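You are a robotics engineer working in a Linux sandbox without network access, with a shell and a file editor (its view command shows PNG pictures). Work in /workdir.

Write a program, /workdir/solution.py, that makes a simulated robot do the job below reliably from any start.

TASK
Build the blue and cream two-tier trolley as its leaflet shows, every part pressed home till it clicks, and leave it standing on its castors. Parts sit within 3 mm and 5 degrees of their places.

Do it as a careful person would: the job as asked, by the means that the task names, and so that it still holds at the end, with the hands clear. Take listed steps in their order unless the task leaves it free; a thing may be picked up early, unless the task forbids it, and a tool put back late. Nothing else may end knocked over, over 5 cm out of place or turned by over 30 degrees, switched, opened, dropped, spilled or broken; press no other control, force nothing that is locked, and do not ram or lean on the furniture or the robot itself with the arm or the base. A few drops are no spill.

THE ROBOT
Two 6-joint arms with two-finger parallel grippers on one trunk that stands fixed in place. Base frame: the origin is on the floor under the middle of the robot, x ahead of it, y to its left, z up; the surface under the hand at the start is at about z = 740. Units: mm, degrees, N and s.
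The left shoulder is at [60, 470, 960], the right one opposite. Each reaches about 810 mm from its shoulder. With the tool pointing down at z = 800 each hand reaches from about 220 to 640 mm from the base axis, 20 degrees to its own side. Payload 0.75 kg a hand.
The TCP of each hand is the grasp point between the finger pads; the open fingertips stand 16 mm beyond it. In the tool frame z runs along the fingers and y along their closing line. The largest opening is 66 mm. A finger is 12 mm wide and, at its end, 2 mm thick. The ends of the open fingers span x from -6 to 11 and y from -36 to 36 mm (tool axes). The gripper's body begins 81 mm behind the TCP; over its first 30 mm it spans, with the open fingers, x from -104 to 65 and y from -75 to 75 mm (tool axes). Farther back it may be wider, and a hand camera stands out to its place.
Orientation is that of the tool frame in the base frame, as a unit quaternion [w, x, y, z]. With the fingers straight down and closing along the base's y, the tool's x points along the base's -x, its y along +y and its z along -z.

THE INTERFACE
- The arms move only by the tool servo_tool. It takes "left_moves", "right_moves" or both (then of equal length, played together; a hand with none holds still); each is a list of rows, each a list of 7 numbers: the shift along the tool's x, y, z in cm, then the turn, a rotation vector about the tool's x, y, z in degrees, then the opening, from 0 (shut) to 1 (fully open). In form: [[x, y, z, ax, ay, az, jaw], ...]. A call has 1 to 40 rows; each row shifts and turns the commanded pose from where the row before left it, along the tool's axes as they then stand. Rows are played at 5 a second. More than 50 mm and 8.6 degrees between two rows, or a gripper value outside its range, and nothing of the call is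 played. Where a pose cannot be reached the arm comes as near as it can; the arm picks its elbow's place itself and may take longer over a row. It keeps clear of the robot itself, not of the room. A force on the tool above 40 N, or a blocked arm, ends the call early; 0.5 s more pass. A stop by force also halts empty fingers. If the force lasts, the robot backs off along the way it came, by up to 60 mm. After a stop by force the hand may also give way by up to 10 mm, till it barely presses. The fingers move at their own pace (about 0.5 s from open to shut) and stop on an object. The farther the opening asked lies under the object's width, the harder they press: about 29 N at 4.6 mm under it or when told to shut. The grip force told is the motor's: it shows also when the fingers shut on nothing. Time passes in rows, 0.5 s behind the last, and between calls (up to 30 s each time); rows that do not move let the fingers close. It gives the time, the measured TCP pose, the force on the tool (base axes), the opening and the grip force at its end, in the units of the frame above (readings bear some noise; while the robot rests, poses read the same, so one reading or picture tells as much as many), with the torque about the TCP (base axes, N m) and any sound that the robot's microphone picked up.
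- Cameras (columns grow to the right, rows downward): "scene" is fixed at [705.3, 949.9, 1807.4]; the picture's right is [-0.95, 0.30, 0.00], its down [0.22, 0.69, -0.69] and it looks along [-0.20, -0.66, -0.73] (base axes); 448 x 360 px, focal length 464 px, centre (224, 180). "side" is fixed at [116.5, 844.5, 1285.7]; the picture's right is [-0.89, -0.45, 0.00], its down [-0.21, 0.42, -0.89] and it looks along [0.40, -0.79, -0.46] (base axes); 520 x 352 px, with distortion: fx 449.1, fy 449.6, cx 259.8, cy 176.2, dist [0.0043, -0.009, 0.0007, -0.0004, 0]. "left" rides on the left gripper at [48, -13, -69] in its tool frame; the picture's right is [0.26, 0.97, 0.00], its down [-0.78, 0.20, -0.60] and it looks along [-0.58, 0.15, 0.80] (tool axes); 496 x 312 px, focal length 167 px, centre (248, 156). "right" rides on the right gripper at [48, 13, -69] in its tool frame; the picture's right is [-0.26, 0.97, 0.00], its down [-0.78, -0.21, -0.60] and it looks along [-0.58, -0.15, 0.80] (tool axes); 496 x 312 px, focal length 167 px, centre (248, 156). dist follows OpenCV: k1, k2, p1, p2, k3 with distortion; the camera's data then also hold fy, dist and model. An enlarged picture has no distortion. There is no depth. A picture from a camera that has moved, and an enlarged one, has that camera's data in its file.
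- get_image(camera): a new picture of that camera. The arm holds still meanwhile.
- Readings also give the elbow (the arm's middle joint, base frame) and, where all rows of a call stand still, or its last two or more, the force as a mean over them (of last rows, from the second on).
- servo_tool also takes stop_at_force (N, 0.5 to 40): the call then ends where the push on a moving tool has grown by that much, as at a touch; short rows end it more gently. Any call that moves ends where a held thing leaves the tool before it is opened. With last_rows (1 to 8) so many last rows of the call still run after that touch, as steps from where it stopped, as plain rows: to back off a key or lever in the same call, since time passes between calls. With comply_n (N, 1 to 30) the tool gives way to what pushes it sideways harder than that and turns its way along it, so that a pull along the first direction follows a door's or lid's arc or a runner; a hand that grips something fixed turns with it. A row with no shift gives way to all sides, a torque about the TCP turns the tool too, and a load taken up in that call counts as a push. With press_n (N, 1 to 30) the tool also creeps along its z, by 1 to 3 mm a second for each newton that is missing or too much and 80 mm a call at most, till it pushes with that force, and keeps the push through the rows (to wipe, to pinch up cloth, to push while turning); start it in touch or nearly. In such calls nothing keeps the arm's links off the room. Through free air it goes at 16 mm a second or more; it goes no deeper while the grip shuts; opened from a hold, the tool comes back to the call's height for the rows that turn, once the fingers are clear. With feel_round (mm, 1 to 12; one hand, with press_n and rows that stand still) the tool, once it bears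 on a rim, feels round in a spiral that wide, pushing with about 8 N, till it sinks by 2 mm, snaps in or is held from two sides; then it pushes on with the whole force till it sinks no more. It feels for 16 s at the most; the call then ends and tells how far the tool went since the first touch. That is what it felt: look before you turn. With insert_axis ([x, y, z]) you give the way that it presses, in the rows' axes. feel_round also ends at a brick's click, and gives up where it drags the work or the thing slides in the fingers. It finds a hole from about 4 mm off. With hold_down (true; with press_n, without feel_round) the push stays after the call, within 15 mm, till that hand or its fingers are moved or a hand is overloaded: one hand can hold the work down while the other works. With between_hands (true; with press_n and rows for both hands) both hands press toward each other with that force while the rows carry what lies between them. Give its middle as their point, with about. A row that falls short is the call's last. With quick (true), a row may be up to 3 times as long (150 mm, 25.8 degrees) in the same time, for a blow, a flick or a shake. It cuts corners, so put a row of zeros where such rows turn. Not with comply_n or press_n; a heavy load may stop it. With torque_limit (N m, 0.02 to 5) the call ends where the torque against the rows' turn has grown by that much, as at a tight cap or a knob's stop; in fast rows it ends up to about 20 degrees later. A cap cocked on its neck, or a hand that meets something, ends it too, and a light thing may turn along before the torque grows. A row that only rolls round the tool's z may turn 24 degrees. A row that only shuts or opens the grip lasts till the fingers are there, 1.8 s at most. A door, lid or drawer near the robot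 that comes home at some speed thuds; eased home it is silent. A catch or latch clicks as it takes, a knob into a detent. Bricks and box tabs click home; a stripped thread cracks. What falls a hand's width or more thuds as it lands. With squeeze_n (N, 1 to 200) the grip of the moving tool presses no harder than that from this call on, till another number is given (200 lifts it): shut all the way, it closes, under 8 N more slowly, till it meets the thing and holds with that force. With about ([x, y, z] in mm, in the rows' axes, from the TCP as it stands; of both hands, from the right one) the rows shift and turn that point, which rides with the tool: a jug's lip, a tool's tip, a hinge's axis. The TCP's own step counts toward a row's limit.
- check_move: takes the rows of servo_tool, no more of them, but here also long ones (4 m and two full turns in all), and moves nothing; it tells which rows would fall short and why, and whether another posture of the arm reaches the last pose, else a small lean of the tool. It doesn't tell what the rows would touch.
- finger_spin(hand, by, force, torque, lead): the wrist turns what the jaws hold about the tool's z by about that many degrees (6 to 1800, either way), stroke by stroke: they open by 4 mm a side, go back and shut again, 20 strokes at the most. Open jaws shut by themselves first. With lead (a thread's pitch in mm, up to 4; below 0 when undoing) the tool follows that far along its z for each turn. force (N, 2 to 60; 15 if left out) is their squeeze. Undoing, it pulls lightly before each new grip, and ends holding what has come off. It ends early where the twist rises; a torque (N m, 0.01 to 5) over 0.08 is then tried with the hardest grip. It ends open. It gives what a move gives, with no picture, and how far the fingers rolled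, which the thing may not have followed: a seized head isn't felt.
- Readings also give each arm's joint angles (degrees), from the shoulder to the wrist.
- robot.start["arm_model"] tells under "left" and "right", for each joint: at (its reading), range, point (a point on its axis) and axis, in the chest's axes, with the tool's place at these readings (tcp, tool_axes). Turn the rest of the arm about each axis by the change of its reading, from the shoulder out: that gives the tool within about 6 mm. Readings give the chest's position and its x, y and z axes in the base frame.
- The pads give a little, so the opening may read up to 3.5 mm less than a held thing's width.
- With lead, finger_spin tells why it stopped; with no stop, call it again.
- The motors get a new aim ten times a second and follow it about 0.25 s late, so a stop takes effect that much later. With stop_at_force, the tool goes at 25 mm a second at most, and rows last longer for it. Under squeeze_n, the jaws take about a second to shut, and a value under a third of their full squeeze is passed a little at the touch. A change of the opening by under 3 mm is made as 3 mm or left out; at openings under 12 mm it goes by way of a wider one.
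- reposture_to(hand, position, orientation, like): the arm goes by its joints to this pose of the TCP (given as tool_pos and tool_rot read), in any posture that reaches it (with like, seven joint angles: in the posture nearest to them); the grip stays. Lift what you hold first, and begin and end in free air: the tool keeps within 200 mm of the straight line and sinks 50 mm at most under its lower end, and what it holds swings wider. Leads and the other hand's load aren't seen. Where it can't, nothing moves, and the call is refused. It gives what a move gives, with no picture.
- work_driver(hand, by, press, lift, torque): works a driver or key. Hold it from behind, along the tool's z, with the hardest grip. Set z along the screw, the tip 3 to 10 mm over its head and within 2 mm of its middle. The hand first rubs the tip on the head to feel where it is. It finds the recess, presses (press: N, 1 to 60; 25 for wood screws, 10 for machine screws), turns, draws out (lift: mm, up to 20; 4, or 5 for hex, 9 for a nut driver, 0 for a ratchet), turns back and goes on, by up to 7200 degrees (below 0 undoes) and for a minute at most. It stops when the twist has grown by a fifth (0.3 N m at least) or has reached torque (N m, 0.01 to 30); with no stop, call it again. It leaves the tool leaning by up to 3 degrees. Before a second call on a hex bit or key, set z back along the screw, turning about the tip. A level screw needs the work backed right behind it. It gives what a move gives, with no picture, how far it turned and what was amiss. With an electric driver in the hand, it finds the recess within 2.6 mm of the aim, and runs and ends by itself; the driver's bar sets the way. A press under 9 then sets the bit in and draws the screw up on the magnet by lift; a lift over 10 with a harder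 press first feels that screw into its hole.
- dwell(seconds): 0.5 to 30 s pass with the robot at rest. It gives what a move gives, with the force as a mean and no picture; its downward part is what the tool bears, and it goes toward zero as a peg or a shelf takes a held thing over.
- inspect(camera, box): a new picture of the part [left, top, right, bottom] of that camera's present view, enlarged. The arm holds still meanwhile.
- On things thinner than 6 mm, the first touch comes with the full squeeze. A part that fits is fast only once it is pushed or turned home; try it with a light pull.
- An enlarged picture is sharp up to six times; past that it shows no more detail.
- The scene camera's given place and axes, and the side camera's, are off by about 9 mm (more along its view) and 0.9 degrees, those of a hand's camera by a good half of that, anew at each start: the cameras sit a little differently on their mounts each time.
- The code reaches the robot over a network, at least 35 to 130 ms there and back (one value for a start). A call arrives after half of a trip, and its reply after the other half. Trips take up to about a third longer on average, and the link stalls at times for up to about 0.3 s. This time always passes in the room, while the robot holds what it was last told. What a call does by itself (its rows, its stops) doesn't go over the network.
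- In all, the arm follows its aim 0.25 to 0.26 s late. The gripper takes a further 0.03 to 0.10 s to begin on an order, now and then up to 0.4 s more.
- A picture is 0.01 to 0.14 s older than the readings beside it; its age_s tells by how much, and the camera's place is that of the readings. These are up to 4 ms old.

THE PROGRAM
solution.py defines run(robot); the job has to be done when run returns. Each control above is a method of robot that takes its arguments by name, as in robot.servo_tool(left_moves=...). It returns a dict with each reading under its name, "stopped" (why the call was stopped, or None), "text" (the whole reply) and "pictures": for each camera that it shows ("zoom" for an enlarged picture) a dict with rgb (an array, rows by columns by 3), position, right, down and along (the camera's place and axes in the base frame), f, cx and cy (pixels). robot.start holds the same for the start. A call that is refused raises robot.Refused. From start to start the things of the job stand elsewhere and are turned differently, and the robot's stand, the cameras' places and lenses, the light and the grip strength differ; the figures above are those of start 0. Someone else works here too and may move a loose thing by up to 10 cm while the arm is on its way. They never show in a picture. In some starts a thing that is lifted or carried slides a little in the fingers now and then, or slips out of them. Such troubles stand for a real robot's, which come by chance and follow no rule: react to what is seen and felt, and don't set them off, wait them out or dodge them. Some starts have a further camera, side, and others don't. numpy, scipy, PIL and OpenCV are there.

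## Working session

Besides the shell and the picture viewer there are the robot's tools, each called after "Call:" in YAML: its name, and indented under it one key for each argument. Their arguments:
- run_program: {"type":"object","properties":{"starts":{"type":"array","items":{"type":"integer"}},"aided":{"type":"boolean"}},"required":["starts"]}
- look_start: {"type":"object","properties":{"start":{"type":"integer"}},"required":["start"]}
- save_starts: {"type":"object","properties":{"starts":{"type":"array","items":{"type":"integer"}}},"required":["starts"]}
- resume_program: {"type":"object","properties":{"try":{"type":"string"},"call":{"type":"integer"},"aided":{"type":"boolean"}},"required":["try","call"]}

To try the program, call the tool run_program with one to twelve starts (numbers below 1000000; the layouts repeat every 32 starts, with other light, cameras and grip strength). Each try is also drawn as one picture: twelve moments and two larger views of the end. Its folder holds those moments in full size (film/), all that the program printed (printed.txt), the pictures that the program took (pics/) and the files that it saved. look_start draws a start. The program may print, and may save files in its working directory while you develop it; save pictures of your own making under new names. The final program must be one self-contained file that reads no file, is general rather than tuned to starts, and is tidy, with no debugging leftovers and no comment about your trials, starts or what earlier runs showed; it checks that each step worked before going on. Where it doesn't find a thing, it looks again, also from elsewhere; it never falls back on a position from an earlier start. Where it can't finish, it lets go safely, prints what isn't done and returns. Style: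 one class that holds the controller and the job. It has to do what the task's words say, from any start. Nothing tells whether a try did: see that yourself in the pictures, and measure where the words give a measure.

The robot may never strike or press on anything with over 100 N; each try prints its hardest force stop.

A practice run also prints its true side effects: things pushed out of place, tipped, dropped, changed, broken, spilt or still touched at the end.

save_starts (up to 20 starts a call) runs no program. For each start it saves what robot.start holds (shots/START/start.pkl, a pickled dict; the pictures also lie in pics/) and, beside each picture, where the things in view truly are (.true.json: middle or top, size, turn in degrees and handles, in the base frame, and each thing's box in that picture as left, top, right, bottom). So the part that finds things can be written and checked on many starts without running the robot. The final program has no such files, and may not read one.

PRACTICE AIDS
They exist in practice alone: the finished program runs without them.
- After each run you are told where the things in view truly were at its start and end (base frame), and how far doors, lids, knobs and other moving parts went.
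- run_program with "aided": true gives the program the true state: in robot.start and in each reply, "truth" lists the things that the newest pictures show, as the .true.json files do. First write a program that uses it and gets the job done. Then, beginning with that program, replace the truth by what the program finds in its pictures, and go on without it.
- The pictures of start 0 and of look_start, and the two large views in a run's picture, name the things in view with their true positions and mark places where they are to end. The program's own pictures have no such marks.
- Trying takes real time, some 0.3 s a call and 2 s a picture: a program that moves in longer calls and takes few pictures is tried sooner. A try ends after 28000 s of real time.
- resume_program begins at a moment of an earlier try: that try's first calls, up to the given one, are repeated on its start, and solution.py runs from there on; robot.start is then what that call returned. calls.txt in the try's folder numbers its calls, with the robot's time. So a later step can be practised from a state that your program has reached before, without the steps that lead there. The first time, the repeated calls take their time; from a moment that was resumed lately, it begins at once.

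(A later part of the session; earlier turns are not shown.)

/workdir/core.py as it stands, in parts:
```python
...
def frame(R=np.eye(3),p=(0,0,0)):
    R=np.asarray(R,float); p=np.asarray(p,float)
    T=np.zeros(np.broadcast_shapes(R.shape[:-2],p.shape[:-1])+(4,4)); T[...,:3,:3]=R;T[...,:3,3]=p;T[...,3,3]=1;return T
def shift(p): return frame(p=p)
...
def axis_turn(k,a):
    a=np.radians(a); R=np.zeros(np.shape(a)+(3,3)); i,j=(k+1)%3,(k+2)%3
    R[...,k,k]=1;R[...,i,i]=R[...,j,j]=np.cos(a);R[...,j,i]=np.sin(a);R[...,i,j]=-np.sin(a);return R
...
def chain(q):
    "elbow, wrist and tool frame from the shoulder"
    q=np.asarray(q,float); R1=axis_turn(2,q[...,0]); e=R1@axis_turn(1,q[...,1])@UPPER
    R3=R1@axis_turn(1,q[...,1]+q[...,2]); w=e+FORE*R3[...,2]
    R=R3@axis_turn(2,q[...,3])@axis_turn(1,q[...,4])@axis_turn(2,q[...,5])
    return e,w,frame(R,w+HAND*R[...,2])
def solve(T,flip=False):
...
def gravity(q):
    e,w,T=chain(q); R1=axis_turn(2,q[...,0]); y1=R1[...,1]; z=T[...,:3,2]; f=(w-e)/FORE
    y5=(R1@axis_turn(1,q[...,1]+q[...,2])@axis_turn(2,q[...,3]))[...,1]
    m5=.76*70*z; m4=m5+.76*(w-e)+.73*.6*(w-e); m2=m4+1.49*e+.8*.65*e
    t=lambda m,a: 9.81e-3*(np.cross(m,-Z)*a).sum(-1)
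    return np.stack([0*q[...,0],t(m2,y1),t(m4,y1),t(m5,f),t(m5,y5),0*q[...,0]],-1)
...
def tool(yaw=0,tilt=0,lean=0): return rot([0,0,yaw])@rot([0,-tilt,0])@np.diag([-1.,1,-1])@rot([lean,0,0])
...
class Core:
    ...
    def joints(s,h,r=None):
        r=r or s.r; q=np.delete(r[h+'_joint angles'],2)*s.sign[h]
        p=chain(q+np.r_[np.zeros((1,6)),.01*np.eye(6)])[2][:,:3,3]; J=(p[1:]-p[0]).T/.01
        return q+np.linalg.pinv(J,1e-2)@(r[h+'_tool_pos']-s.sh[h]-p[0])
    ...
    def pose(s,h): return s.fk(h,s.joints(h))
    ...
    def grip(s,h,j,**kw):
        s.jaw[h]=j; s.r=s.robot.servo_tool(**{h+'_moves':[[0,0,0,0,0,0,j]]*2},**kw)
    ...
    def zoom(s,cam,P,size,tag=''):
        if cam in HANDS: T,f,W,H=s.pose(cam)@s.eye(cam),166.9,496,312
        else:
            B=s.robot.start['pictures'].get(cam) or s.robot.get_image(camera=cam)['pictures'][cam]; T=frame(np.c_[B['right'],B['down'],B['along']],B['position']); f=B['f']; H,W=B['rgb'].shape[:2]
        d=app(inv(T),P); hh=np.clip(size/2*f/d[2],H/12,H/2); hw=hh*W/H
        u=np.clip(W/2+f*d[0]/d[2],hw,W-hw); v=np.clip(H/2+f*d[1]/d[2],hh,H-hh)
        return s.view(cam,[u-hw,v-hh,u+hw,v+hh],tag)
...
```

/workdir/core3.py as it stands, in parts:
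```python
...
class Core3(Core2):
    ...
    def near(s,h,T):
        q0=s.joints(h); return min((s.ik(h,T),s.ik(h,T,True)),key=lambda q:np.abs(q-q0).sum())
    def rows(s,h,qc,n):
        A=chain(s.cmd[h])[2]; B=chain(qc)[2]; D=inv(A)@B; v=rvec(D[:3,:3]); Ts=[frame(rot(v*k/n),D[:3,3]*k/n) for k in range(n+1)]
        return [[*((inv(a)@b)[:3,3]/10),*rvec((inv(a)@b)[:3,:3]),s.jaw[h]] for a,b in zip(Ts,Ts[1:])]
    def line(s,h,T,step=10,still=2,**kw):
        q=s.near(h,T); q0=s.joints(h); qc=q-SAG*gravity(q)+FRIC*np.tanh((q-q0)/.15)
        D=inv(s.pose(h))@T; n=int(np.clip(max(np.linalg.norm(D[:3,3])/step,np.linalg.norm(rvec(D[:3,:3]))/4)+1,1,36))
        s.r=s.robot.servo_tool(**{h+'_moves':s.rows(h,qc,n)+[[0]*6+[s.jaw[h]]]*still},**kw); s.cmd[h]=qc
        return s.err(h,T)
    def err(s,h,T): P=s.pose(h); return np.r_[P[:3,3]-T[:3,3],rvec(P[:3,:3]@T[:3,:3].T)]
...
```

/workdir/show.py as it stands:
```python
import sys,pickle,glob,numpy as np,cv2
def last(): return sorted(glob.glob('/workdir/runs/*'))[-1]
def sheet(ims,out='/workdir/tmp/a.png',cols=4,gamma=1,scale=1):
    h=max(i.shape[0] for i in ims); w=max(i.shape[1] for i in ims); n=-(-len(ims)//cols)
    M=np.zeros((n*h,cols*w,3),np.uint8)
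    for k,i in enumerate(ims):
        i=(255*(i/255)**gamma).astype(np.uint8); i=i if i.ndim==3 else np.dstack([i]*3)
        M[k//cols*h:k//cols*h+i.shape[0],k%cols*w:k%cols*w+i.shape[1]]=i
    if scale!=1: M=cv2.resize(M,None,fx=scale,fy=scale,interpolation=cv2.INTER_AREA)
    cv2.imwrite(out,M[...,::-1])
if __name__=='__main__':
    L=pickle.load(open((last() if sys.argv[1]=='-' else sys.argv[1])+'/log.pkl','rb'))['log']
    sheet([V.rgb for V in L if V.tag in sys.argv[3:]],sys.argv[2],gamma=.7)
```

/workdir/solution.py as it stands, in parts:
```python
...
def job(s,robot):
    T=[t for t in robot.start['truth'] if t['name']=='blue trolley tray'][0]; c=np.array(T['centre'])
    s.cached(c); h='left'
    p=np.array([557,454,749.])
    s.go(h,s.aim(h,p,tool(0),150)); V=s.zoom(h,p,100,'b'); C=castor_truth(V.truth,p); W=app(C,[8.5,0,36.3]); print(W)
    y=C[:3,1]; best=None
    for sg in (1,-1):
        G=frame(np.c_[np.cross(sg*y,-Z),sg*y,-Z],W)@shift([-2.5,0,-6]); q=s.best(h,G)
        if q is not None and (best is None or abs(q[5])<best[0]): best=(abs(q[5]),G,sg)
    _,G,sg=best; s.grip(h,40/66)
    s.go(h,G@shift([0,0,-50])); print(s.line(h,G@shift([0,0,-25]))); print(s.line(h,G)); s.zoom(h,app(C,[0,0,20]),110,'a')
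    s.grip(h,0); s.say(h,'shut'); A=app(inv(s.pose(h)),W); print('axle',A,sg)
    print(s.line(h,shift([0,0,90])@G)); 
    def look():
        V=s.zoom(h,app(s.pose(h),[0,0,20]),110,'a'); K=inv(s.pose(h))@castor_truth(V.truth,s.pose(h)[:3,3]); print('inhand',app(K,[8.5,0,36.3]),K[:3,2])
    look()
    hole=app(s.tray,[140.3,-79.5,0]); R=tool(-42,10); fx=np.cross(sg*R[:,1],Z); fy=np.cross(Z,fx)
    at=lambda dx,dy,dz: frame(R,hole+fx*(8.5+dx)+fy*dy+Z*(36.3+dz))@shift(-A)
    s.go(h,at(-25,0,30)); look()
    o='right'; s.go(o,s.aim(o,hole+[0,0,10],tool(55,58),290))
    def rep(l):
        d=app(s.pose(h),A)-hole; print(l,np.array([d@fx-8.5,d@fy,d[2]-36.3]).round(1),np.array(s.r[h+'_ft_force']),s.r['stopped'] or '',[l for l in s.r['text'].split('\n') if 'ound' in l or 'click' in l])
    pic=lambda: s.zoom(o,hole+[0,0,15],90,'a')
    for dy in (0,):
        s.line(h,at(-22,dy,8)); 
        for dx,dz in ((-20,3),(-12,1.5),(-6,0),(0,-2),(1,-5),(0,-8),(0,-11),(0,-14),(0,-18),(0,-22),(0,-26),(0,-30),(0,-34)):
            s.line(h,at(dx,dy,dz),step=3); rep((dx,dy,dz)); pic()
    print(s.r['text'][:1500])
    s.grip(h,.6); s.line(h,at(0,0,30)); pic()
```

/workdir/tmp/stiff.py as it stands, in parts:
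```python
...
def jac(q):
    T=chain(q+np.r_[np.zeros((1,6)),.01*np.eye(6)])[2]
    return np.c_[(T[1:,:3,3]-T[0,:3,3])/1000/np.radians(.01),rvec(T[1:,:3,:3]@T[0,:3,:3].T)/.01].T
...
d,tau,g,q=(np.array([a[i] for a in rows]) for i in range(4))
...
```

```bash
cd /workdir && cat >> tmp/stiff.py <<'E'
print('----')
F=[]
for run in sys.argv[1:]:
    D=pickle.load(open(run+'/log.pkl','rb'))
    for n,k,r in D['calls']:
        if n=='reposture_to': h=k['hand']; continue
        if n=='servo_tool': h=[a for a in HANDS if a+'_moves' in k][0]
        elif n!='dwell': continue
        F.append(np.r_[r.get(h+'_mean force',r[h+'_ft_force']),r[h+'_ft_torque']])
F=np.array(F); Js=np.array([jac(a) for a in q])
for name,f in (('pos',lambda J:np.linalg.pinv(J[:3].T)),('full',lambda J:np.linalg.inv(J.T)[:3]),*[('damp%g'%l,(lambda J,l=l:np.linalg.solve(J@J.T+l*np.eye(6),J)[:3])) for l in (1e-4,1e-3,1e-2)]):
    M=np.array([f(J) for J in Js]); A=np.concatenate([M*-d[:,None,:],M*-g[:,None,:]],2).reshape(-1,12); x=np.linalg.lstsq(A,F[:,:3].ravel(),rcond=None)[0]
    print(name,'1/kp',1/x[:6],x[6:]/x[:6],np.std(A@x-F[:,:3].ravel()),F[:,:3].std())
print(np.c_[d+SAG*g,F][-30:])
E
python3 tmp/stiff.py runs/008_start0 runs/009_start0 | sed -n '/----/,$p'
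```

```text
----
pos 1/kp [ 1.44e+00  3.24e-01  2.67e-01 -1.65e+00  2.70e-01  1.88e+14] [-0.    0.14  0.13 -4.41  1.32  0.  ] 2.7415394979819276 5.192866513984943
full 1/kp [ 1.05  0.53  1.14 -3.97 -0.97  3.15] [-0.    0.19  0.25 45.88  1.93  0.  ] 2.7620283903733736 5.192866513984943
damp0.0001 1/kp [ 1.06  0.53  1.13 -4.06 -0.99  3.21] [-0.    0.18  0.24 47.28  1.99  0.  ] 2.7478679715821057 5.192866513984943
damp0.001 1/kp [ 1.15  0.47  1.   -5.01 -1.19  3.82] [-0.    0.17  0.21 62.62  2.59  0.  ] 2.643821205330457 5.192866513984943
damp0.01 1/kp [  2.03   0.31   0.54 -32.75   8.88  10.54] [  0.     0.14   0.13 618.52 -18.9    0.  ] 2.418418015979346 5.192866513984943
[[-0.42  1.28  0.7   0.16 -0.64  0.1  -1.8   3.25 13.28  0.07  0.07 -0.05]
 [-0.42  1.3   0.66  0.15 -0.58  0.1   0.15  2.28 12.85  0.08  0.08 -0.02]
 [-0.27 -0.65 -0.69 -0.01  0.1  -0.04 -0.02  0.21 -3.81 -0.05 -0.07 -0.03]
 [ 0.22 -0.53  0.45  0.05 -0.27  0.15  5.09 -2.17  2.19  0.05  0.08  0.08]
 [-0.1  -0.46  0.42 -0.1   0.02 -0.15  5.5   3.1   2.99 -0.03  0.07 -0.06]
 [ 0.11  0.71 -0.47  0.08 -0.02 -0.   -8.56 -0.34  0.84  0.03  0.    0.04]
 [ 0.11  0.69 -0.44  0.08  0.03 -0.   -5.69 -0.18  0.66 -0.02  0.1   0.01]
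 [-0.15  0.71 -0.43 -0.1  -0.02 -0.26 -9.26  0.3   0.98  0.01 -0.09 -0.06]
 [-0.01  0.76  0.25 -0.11 -0.08 -0.06  0.77 -0.27  2.25  0.04  0.1   0.04]
 [-0.01  0.59  0.38  0.04 -0.3  -0.17 -0.07  0.35  2.02  0.05  0.09  0.05]
 [-0.02  0.6   0.29 -0.06  0.02 -0.17  1.63  0.22  2.53  0.01  0.07 -0.01]
 [-0.01 -0.24 -1.32 -0.16  0.2  -0.25  0.77  0.5  -4.1   0.05 -0.06 -0.05]
 [-0.08 -0.78  0.28  0.14  0.02  0.02  5.87 -5.06 -2.4   0.04  0.07  0.05]
 [ 0.26  0.57  0.26  0.29  0.21 -0.43  1.24 -0.17  2.24 -0.03  0.05 -0.01]
 [ 0.22  0.47 -0.16 -0.01 -0.09 -0.14 -3.59  2.77  1.4   0.08  0.07 -0.07]
 [ 0.22  0.38 -0.1  -0.16 -0.57  0.2  -4.52  3.88  1.3   0.1   0.05 -0.06]
 [ 0.21  0.7  -0.37 -0.13 -0.2   0.12 -5.19  4.49  0.76 -0.03 -0.1  -0.07]
 [ 0.2   0.54 -0.13 -0.12 -0.22  0.26 -4.99  4.28  1.51 -0.01  0.   -0.08]
 [ 0.16  0.59 -0.24 -0.24 -0.1   0.42 -5.26  4.22  1.45 -0.02  0.01  0.04]
 [ 0.19  0.5  -0.05 -0.28 -0.12  0.41 -3.39  2.56  1.85  0.1   0.1   0.03]
 [ 0.14  0.16  0.31 -0.17 -0.06  0.32  1.84 -2.09  0.97  0.09  0.07  0.  ]
 [ 0.09  0.59 -0.06 -0.13 -0.19  0.26 -2.47  1.69  1.69  0.05  0.06  0.02]
 [ 0.13  0.71  0.18 -0.13  0.24  0.07  0.27 -0.71  1.98  0.08  0.07  0.08]
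 [ 0.14  1.04  0.38 -0.13  0.14 -0.11 -2.72  2.26  6.56 -0.06 -0.09 -0.04]
 [ 0.14  1.3   0.71 -0.14 -0.06  0.05 -3.65  2.56 10.78 -0.02  0.01 -0.07]
 [ 0.05  1.63  0.9   0.03 -0.2  -0.04 -1.5   1.22 13.9   0.06  0.02  0.04]
 [-0.05  2.07  0.82  0.17 -0.09 -0.19 -2.32  2.66 18.91  0.04  0.02 -0.02]
 [-0.01  2.5   0.89  0.19 -0.32 -0.18 -5.06  4.71 21.13  0.08 -0.02 -0.02]
 [-0.09  1.33  0.74  0.26 -0.26 -0.18 -2.53  2.61 12.09 -0.19  0.   -0.02]
 [-0.14 -0.88 -0.54  0.24  0.29 -0.11  0.19 -0.25 -3.92 -0.01 -0.1   0.01]]
```

```bash
cd /workdir && cat >> core3.py <<'E'
    def push(s,h,T,F,P,n=3,still=2,**kw):
        "command pose T while exerting force F at tool point P"
        q=s.near(h,T); q0=s.joints(h); qc=q-SAG*gravity(q)+FRIC*np.tanh((q-q0)/.15)+give(q,F,P)
        s.r=s.robot.servo_tool(**{h+'_moves':s.rows(h,qc,n)+[[0]*6+[s.jaw[h]]]*still},**kw); s.cmd[h]=qc
        return s.err(h,T)
    def extra(s): return [l for l in s.r['text'].split('\n') if not l.startswith(('left','right','chest','t:','truth'))]
COMP=np.array([1.33,.21,.23,3,1.3,3])
def give(q,F,P=(0,0,0)):
    p=app(chain(q+np.r_[np.zeros((1,6)),.01*np.eye(6)])[2],[P])[:,0]
    return COMP*((p[1:]-p[0])@F)/1000/np.radians(.01)
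E
python3 - <<'E'
s=open('/workdir/solution.py').read()
i=s.index("    for dy in (0,):")
s=s[:i]+'''    s.line(h,at(-22,0,8)); 
    for dx,dz in ((-20,3),(-12,1.5),(-6,0),(0,-2),(1,-5),(0,-8),(0,-13)):
        s.line(h,at(dx,0,dz),step=3); rep((dx,dz))
    for f in (8,14,20,25,30,34,37):
        s.push(h,at(0,0,-15),-Z*f,A); rep(f); print(s.extra()); pic()
    s.line(h,at(0,0,-15)); rep('rel')
    for f in (3,6):
        s.push(h,at(0,0,-15),Z*f,A); rep(-f); pic()
    s.line(h,at(0,0,-15))
    s.grip(h,.6); s.line(h,at(0,0,30)); pic(); s.go(o,s.park[o])
    s.grip(h,0); s.pushlog=[]
    for R,p in ((tool(-20,0),[290,180,740]),(tool(-30,40)@rot([0,0,0]),[440,450,740])):
        P=np.array([3,0,16.]); T=frame(R,p)@shift(-P); s.go(h,shift([0,0,120])@T); s.line(h,shift([0,0,3])@T)
        for F in ((0,0,-10),(0,0,-25),(8,0,-25),(-8,0,-25),(0,8,-25),(0,-8,-25),(0,0,-25),(0,0,-10)):
            e=s.push(h,T,np.array(F),P); print(F,app(s.pose(h),P)-p,s.r[h+'_mean force'],s.cmd[h]-s.joints(h)+SAG*gravity(s.joints(h)))
        s.line(h,shift([0,0,120])@T)
'''
s=s.replace("s.zoom(h,app(C,[0,0,20]),110,'a')","0").replace("110,'a')","110,'b')")
open('/workdir/solution.py','w').write(s)
E
```

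```text
(no output)
```

Call:
run_program:
  starts: [0]
  aided: true

```text
start 0: the program crashed; ended at 48 s after 43 calls; force stops 0; side effects: trolley castor1 wheel is still touched; picture: runs/010_start0/film.png
truly, at the start (base frame, mm): blue trolley tray middle [500.0, 10.0, 757.0], turned -90.0 degrees; blue castor middle [653.0, 357.0, 749.0], turned -80.0 degrees; blue castor middle [557.0, 454.0, 749.0], turned -161.0 degrees; blue castor middle [470.0, 187.0, 749.0], turned -168.0 degrees; blue castor middle [366.0, 138.0, 749.0], turned -135.0 degrees; cream tube middle [520.0, 388.0, 762.0], turned -90.0 degrees; cream tube middle [520.0, 343.0, 762.0], turned -90.0 degrees; cream tube middle [520.0, 298.0, 762.0], turned -90.0 degrees; cream tube middle [520.0, 253.0, 762.0], turned -90.0 degrees; cream trolley tray middle [480.0, -361.0, 757.0], turned -6.0 degrees; blue end cap middle [575.0, 190.0, 749.0], turned 80.0 degrees; blue end cap middle [374.0, 17.0, 749.0], turned -43.0 degrees; blue end cap middle [395.0, -175.0, 749.0], turned 48.0 degrees; blue end cap middle [269.0, -2.0, 749.0], turned 119.0 degrees; fourth blue castor swivel middle [382.0, 154.0, 755.0], turned to 0.3 degrees (shut 0.0, open 360.0); fourth blue castor wheel middle [386.0, 158.0, 756.0], turned to -2.8 degrees (shut 0.0, open 360.0)
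truly, at the end (base frame, mm): blue trolley tray middle [501.0, 8.0, 757.0], turned -90.0 degrees; blue castor middle [653.0, 357.0, 749.0], turned -80.0 degrees; blue castor middle [422.0, 148.0, 768.0], turned 138.0 degrees; blue castor middle [470.0, 187.0, 749.0], turned -168.0 degrees; blue castor middle [366.0, 138.0, 749.0], turned -135.0 degrees; cream tube middle [520.0, 388.0, 762.0], turned -90.0 degrees; cream tube middle [520.0, 343.0, 762.0], turned -90.0 degrees; cream tube middle [520.0, 298.0, 762.0], turned -90.0 degrees; cream tube middle [520.0, 253.0, 762.0], turned -90.0 degrees; cream trolley tray middle [480.0, -361.0, 757.0], turned -6.0 degrees; blue end cap middle [575.0, 190.0, 749.0], turned 80.0 degrees; blue end cap middle [374.0, 17.0, 749.0], turned -43.0 degrees; blue end cap middle [395.0, -175.0, 749.0], turned 48.0 degrees; blue end cap middle [269.0, -2.0, 749.0], turned 119.0 degrees; second blue castor wheel middle [428.0, 142.0, 796.0], turned to -50.4 degrees (shut 0.0, open 360.0); second blue castor swivel middle [427.0, 144.0, 789.0], turned to -0.6 degrees (shut 0.0, open 360.0)
truly, parts that move: fourth blue castor swivel turns from 0 (shut) to 360 (open) degrees: 0.3 at the start, 0.3 to 0.3 on the way, 0.3 at the end; fourth blue castor wheel turns from 0 (shut) to 360 (open) degrees: -2.8 at the start, -2.8 to -2.8 on the way, -2.8 at the end; second blue castor wheel turns from 0 (shut) to 360 (open) degrees: -1.9 at the start, -80.8 to -0.2 on the way, -50.4 at the end; second blue castor swivel turns from 0 (shut) to 360 (open) degrees: 0.3 at the start, -0.6 to 0.3 on the way, -0.6 at the end
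[583.07 463.69 755.92]
[-0.51  0.28  0.46 -0.    0.    0.01]
[-0.12 -0.21 -0.33 -0.1   0.11 -0.06]
shut | p [585.82 464.68 761.15] F [2.  0.1 3.1] w 22.5  []
axle [ 2.94 -0.01  5.22] 1
[-3.19  0.19 -0.96 -0.    0.27 -0.09]
inhand [2.35 0.31 5.19] [ 0.35 -0.   -0.94]
inhand [ 0.5  -0.77  5.81] [ 0.23  0.   -0.97]
(-20, 3) [-19.3  -0.8   2.9] [-3.8  3.4  2.2]  []
(-12, 1.5) [-12.2  -0.9   2. ] [-5.2  4.4  1. ]  []
(-6, 0) [-5.2 -0.8  0.1] [-4.6  4.7  2.1]  []
(0, -2) [ 0.5 -0.6 -1.5] [-6.2  4.3  0.8]  []
(1, -5) [ 1.6 -0.5 -5.1] [-4.4  1.7  2.2]  []
(0, -8) [-0.7  0.1 -8. ] [ 0.7 -0.7  2.2]  []
(0, -13) [ -0.8  -0.2 -13.5] [-4.2  4.6  1.9]  []
8 [  1.    0.5 -14.2] [ 1.3 -1.5 10.3]  []
[]
14 [  0.9   0.5 -14.5] [ 0.4 -0.7 13. ]  []
[]
20 [  0.1   0.5 -14.3] [-0.3  0.9 18. ]  []
['heard: snap']
25 [  0.1   0.7 -14.2] [-1.5  1.8 24. ]  []
[]
30 [  0.1   0.9 -14.3] [ 2.2 -2.1 29.2]  []
[]
34 [  0.2   0.9 -14.2] [ 1.4 -1.7 32.4]  []
[]
37 [  0.1   0.9 -14.1] [-4.1  1.3 29.4]  []
[]
Traceback (most recent call last):
  File "solution.py", line 5, in run
    try: job(s,robot)
         ~~~^^^^^^^^^
  File "solution.py", line 35, in job
    s.line(h,at(0,0,-15)); rep('rel')
    ~~~~~~^^^^^^^^^^^^^^^
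  File "/workdir/core3.py", line 31, in line
    s.r=s.robot.servo_tool(**{h+'_moves':s.rows(h,qc,n)+[[0]*6+[s.jaw[h]]]*still},**kw); s.cmd[h]=qc
        ~~~~~~~~~~~~~~~~~~^^^^^^^^^^^^^^^^^^^^^^^^^^^^^^^^^^^^^^^^^^^^^^^^^^^^^^^^^^^^^
  File "/workdir/core3.py", line 7, in f
    r=getattr(s._r,n)(**k); s.calls.append((n,k,{a:b for a,b in r.items() if a!='pictures'})); return r
Refused: row 1 steps farther than a row can; nothing moved
```

```bash
cd /workdir && python3 show.py - tmp/a.png a; head -c 1500 runs/010_start0/printed.txt
```

```text
[583.07 463.69 755.92]
[-0.51  0.28  0.46 -0.    0.    0.01]
[-0.12 -0.21 -0.33 -0.1   0.11 -0.06]
shut | p [585.82 464.68 761.15] F [2.  0.1 3.1] w 22.5  []
axle [ 2.94 -0.01  5.22] 1
[-3.19  0.19 -0.96 -0.    0.27 -0.09]
inhand [2.35 0.31 5.19] [ 0.35 -0.   -0.94]
inhand [ 0.5  -0.77  5.81] [ 0.23  0.   -0.97]
(-20, 3) [-19.3  -0.8   2.9] [-3.8  3.4  2.2]  []
(-12, 1.5) [-12.2  -0.9   2. ] [-5.2  4.4  1. ]  []
(-6, 0) [-5.2 -0.8  0.1] [-4.6  4.7  2.1]  []
(0, -2) [ 0.5 -0.6 -1.5] [-6.2  4.3  0.8]  []
(1, -5) [ 1.6 -0.5 -5.1] [-4.4  1.7  2.2]  []
(0, -8) [-0.7  0.1 -8. ] [ 0.7 -0.7  2.2]  []
(0, -13) [ -0.8  -0.2 -13.5] [-4.2  4.6  1.9]  []
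8 [  1.    0.5 -14.2] [ 1.3 -1.5 10.3]  []
[]
14 [  0.9   0.5 -14.5] [ 0.4 -0.7 13. ]  []
[]
20 [  0.1   0.5 -14.3] [-0.3  0.9 18. ]  []
['heard: snap']
25 [  0.1   0.7 -14.2] [-1.5  1.8 24. ]  []
[]
30 [  0.1   0.9 -14.3] [ 2.2 -2.1 29.2]  []
[]
34 [  0.2   0.9 -14.2] [ 1.4 -1.7 32.4]  []
[]
37 [  0.1   0.9 -14.1] [-4.1  1.3 29.4]  []
[]
Traceback (most recent call last):
  File "solution.py", line 5, in run
    try: job(s,robot)
         ~~~^^^^^^^^^
  File "solution.py", line 35, in job
    s.line(h,at(0,0,-15)); rep('rel')
    ~~~~~~^^^^^^^^^^^^^^^
  File "/workdir/core3.py", line 31, in line
    s.r=s.robot.servo_tool(**
```

```bash
cd /workdir
cat > tmp/fr.py <<'E'
import sys,pickle,glob; sys.path.insert(0,'.')
from core3 import *
for run in sorted(glob.glob('runs/00[5-8]*')):
    D=pickle.load(open(run+'/log.pkl','rb'))
    for h in HANDS:
        M=[m for m in D['moves'] if m['h']==h and 'q2' in m]
        if len(M)<10: continue
        q=np.array([m['q2'] for m in M]); d=np.array([m['cmd'] for m in M])-q; dq=q-np.array([m['q0'] for m in M]); g=gravity(q); o=[]
        for j in range(6):
            k=np.abs(dq[:,j])>1; A=np.c_[-g[k,j],np.sign(dq[k,j])]; x=np.linalg.lstsq(A,d[k,j],rcond=None)[0]; o.append((*x,np.std(A@x-d[k,j])))
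        o=np.array(o); print(run,h,len(M),'sag',o[:,0],'fric',o[:,1],'res',o[:,2])
E
python3 tmp/fr.py; python3 -c "
import pickle
d=pickle.load(open('/workdir/shots/0/start.pkl','rb')); print(d.keys()); print(d['arm_model']); print(d['text'])"
```

```text
runs/005_start0 left 29 sag [0.   0.16 0.15 1.1  1.17 0.  ] fric [0.13 0.66 0.38 0.09 0.05 0.21] res [0.1  0.11 0.15 0.19 0.2  0.21]
runs/005_start0 right 29 sag [0.   0.16 0.16 1.25 1.04 0.  ] fric [0.17 0.69 0.5  0.11 0.11 0.33] res [0.11 0.11 0.13 0.28 0.17 0.19]
runs/005_start1 left 29 sag [0.   0.16 0.15 1.18 1.24 0.  ] fric [0.28 0.63 0.41 0.16 0.06 0.3 ] res [0.11 0.11 0.15 0.24 0.17 0.3 ]
runs/005_start1 right 29 sag [0.   0.16 0.15 1.72 1.31 0.  ] fric [0.25 0.73 0.44 0.01 0.15 0.23] res [0.12 0.12 0.16 0.24 0.18 0.25]
runs/005_start14 left 29 sag [0.   0.16 0.17 1.06 0.8  0.  ] fric [0.15 0.68 0.44 0.1  0.13 0.23] res [0.12 0.14 0.17 0.23 0.22 0.3 ]
runs/005_start14 right 29 sag [0.   0.17 0.14 1.43 1.56 0.  ] fric [0.23 0.68 0.37 0.07 0.09 0.32] res [0.12 0.13 0.2  0.19 0.19 0.22]
runs/006_start0 left 43 sag [0.   0.15 0.17 1.76 0.49 0.  ] fric [0.12 0.63 0.35 0.1  0.11 0.21] res [0.11 0.21 0.18 0.37 0.21 0.38]
runs/006_start0 right 13 sag [0.   0.14 0.14 2.   1.16 0.  ] fric [ 0.1   0.55  0.44 -0.09  0.06  0.37] res [0.13 0.33 0.18 0.12 0.16 0.14]
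runs/007_start0 left 82 sag [0.   0.15 0.16 1.69 0.58 0.  ] fric [0.18 0.56 0.36 0.03 0.09 0.17] res [0.12 0.14 0.14 0.5  0.17 0.51]
runs/007_start0 right 12 sag [0.   0.14 0.11 0.37 0.26 0.  ] fric [0.1  0.48 0.43 0.21 0.07 0.4 ] res [0.14 0.34 0.25 0.19 0.18 0.22]
runs/007_start3 left 82 sag [0.   0.16 0.17 0.68 0.63 0.  ] fric [0.23 0.55 0.37 0.08 0.12 0.23] res [0.11 0.16 0.14 0.57 0.19 0.51]
runs/007_start3 right 12 sag [ 0.    0.15  0.17 -0.15  0.86  0.  ] fric [0.13 0.74 0.29 0.31 0.08 0.25] res [0.12 0.21 0.29 0.34 0.21 0.25]
runs/008_start0 left 14 sag [0.   0.16 0.12 2.01 0.36 0.  ] fric [ 0.14  0.72  0.37 -0.06  0.21  0.13] res [0.16 0.22 0.33 0.25 0.26 0.25]
runs/008_start0 right 12 sag [ 0.    0.13  0.17 -1.2   0.47  0.  ] fric [0.07 0.56 0.44 0.48 0.08 0.46] res [0.14 0.36 0.18 0.37 0.2  0.34]
dict_keys(['stopped', 'text', 't', 'left_tool_pos', 'left_tool_rot', 'left_ft_force', 'left_ft_torque', 'left_grip_width', 'left_gripper_force', 'left_joint angles', 'left_elbow', 'right_tool_pos', 'right_tool_rot', 'right_ft_force', 'right_ft_torque', 'right_grip_width', 'right_gripper_force', 'right_joint angles', 'right_elbow', 'chest position', 'chest axes', 'pictures', 'arm_model'])
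{'left': {'at': [51.82, 16.57, 0.0, 73.08, 0.2, 91.64, 51.62], 'range': [[-175.0, 175.0], [-104.0, 70.0], [0.0, 0.0], [2.0, 178.0], [-175.0, 175.0], [-105.0, 126.0], [-175.0, 175.0]], 'point': [[60.0, 470.0, -48.0], [60.0, 470.0, 0.0], [60.0, 470.0, 0.0], [148.2, 357.9, 270.6], [271.8, 200.7, 271.8], [333.6, 122.1, 272.4], [331.9, 123.7, 167.7]], 'axis': [[0.0, 0.0, -1.0], [0.7861, 0.6182, 0.0], [0.0, 0.0, 0.0], [0.7861, 0.6182, 0.0], [-0.6181, 0.786, -0.0062], [0.7861, 0.6181, -0.0034], [0.0165, -0.0155, 0.9997]], 'slides': [False, False, False, False, False, False, False], 'tcp': [330.4, 125.2, 72.7], 'tool_axes': [[-0.9999, 0.0026, 0.0158], [0.0028, 0.9999, 0.0155], [-0.0157, 0.0155, -0.9998]]}, 'right': {'at': [52.64, 20.04, 0.0, 66.94, 0.02, 94.41, 52.23], 'range': [[-175.0, 175.0], [-104.0, 70.0], [0.0, 0.0], [2.0, 178.0], [-175.0, 175.0], [-105.0, 126.0], [-175.0, 175.0]], 'point': [[60.0, -470.0, -48.1], [60.0, -470.0, 0.0], [60.0, -470.0, 0.0], [156.3, -343.8, 261.4], [277.5, -185.1, 272.0], [338.1, -105.7, 277.3], [336.5, -107.7, 172.5]], 'axis': [[0.0, 0.0, 1.0], [-0.7949, 0.6068, 0.0], [0.0, 0.0, 0.0], [-0.7949, 0.6068, 0.0], [0.6059, 0.7938, 0.0527], [-0.7949, 0.6067, 0.0003], [-0.015, -0.0191, -0.9997]], 'slides': [False, False, False, False, False, False, False], 'tcp': [335.2, -109.5, 77.6], 'tool_axes': [[-0.9999, -0.0064, 0.0143], [-0.0067, 0.9998, -0.019], [-0.0142, -0.0191, -0.9997]]}}
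t: 0.0
left_tool_pos: [330.6, 125.3, 1032.7]
left_tool_rot: [-0.008, 0.001, 1.0, 0.008]
left_ft_force: [0.6, -0.2, 1.2]
left_ft_torque: [0.01, 0.02, 0.0]
left_grip_width: 66.0
left_gripper_force: 0.2
left_joint angles: [51.8, 16.6, 0.0, 73.1, 0.2, 91.6, 51.6]
left_elbow: [148.1, 357.7, 1230.9]
right_tool_pos: [335.3, -109.6, 1037.6]
right_tool_rot: [-0.007, -0.004, 1.0, -0.01]
right_ft_force: [0.1, 0.0, 0.2]
right_ft_torque: [0.03, 0.0, -0.01]
right_grip_width: 66.0
right_gripper_force: 0.0
right_joint angles: [52.6, 20.0, 0.0, 66.9, 0.0, 94.4, 52.2]
right_elbow: [156.1, -344.0, 1221.0]
chest position: [-0.2, -0.1, 960.1]
chest axes: [[1.0, 0.0, 0.0], [0.0, 1.0, 0.0], [0.0, 0.0, 1.0]]
```

```bash
cd /workdir && cat > tmp/fr2.py <<'E'
import sys,pickle,glob; sys.path.insert(0,'.')
from core3 import *
def axes(q):
    R1=axis_turn(2,q[...,0]); R3=R1@axis_turn(1,q[...,1]+q[...,2]); R4=R3@axis_turn(2,q[...,3]); e,w,T=chain(q)
    return np.stack([R1[...,2],R1[...,1],R1[...,1],R3[...,2],R4[...,1],T[...,:3,2]],-2),e,w,T,R4
for h in HANDS:
    M=[m for run in sorted(glob.glob('runs/00[5-8]*')) for m in pickle.load(open(run+'/log.pkl','rb'))['moves'] if m['h']==h and 'q2' in m]
    q=np.array([m['q2'] for m in M]); d=np.array([m['cmd'] for m in M])-q; dq=q-np.array([m['q0'] for m in M]); A,e,w,T,R4=axes(q)
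    t=lambda m,j:(np.cross(m,Z)*A[:,j]).sum(1)
    for j in range(6):
        fe=[t(T[:,:3,k],j) for k in range(3)]+([t(R4[:,:,0],j),t(R4[:,:,1],j)] if 0<j<4 else [])+([t(w-e,j)/300] if 0<j<3 else [])+([t(e,j)/300] if j==1 else [])
        k=np.abs(dq[:,j])>3; B=np.c_[np.array(fe).T,np.sign(dq[:,j])][k]; x=np.linalg.lstsq(B,d[k,j],rcond=1e-6)[0]
        print(h,j,x.round(3).tolist(),np.std(B@x-d[k,j]).round(3),k.sum())
E
python3 tmp/fr2.py
```

```text
left 0 [0.0, 0.0, 0.0, 0.184] 0.129 264
left 1 [-0.05, -0.003, 0.201, 0.036, -0.003, 0.361, 1.11, 0.61] 0.156 259
left 2 [0.049, -0.034, 0.098, -0.057, 0.015, 0.568, 0.391] 0.155 275
left 3 [-0.098, 0.055, 0.643, 0.08, -0.006, 0.075] 0.465 249
left 4 [-0.081, 0.044, 0.316, 0.11] 0.196 270
left 5 [-0.046, -0.109, 0.0, 0.22] 0.436 291
right 0 [0.0, 0.0, 0.0, 0.162] 0.139 112
right 1 [-0.001, -0.053, -0.05, -0.19, 0.046, 0.392, 1.147, 0.737] 0.142 99
right 2 [-0.063, -0.034, 0.197, 0.05, -0.031, 0.455, 0.437] 0.202 115
right 3 [-0.132, 0.085, -0.038, 0.534, -0.022, 0.08] 0.282 101
right 4 [-0.107, -0.021, 0.385, 0.108] 0.196 123
right 5 [-0.058, -0.175, 0.0, 0.32] 0.24 124
```

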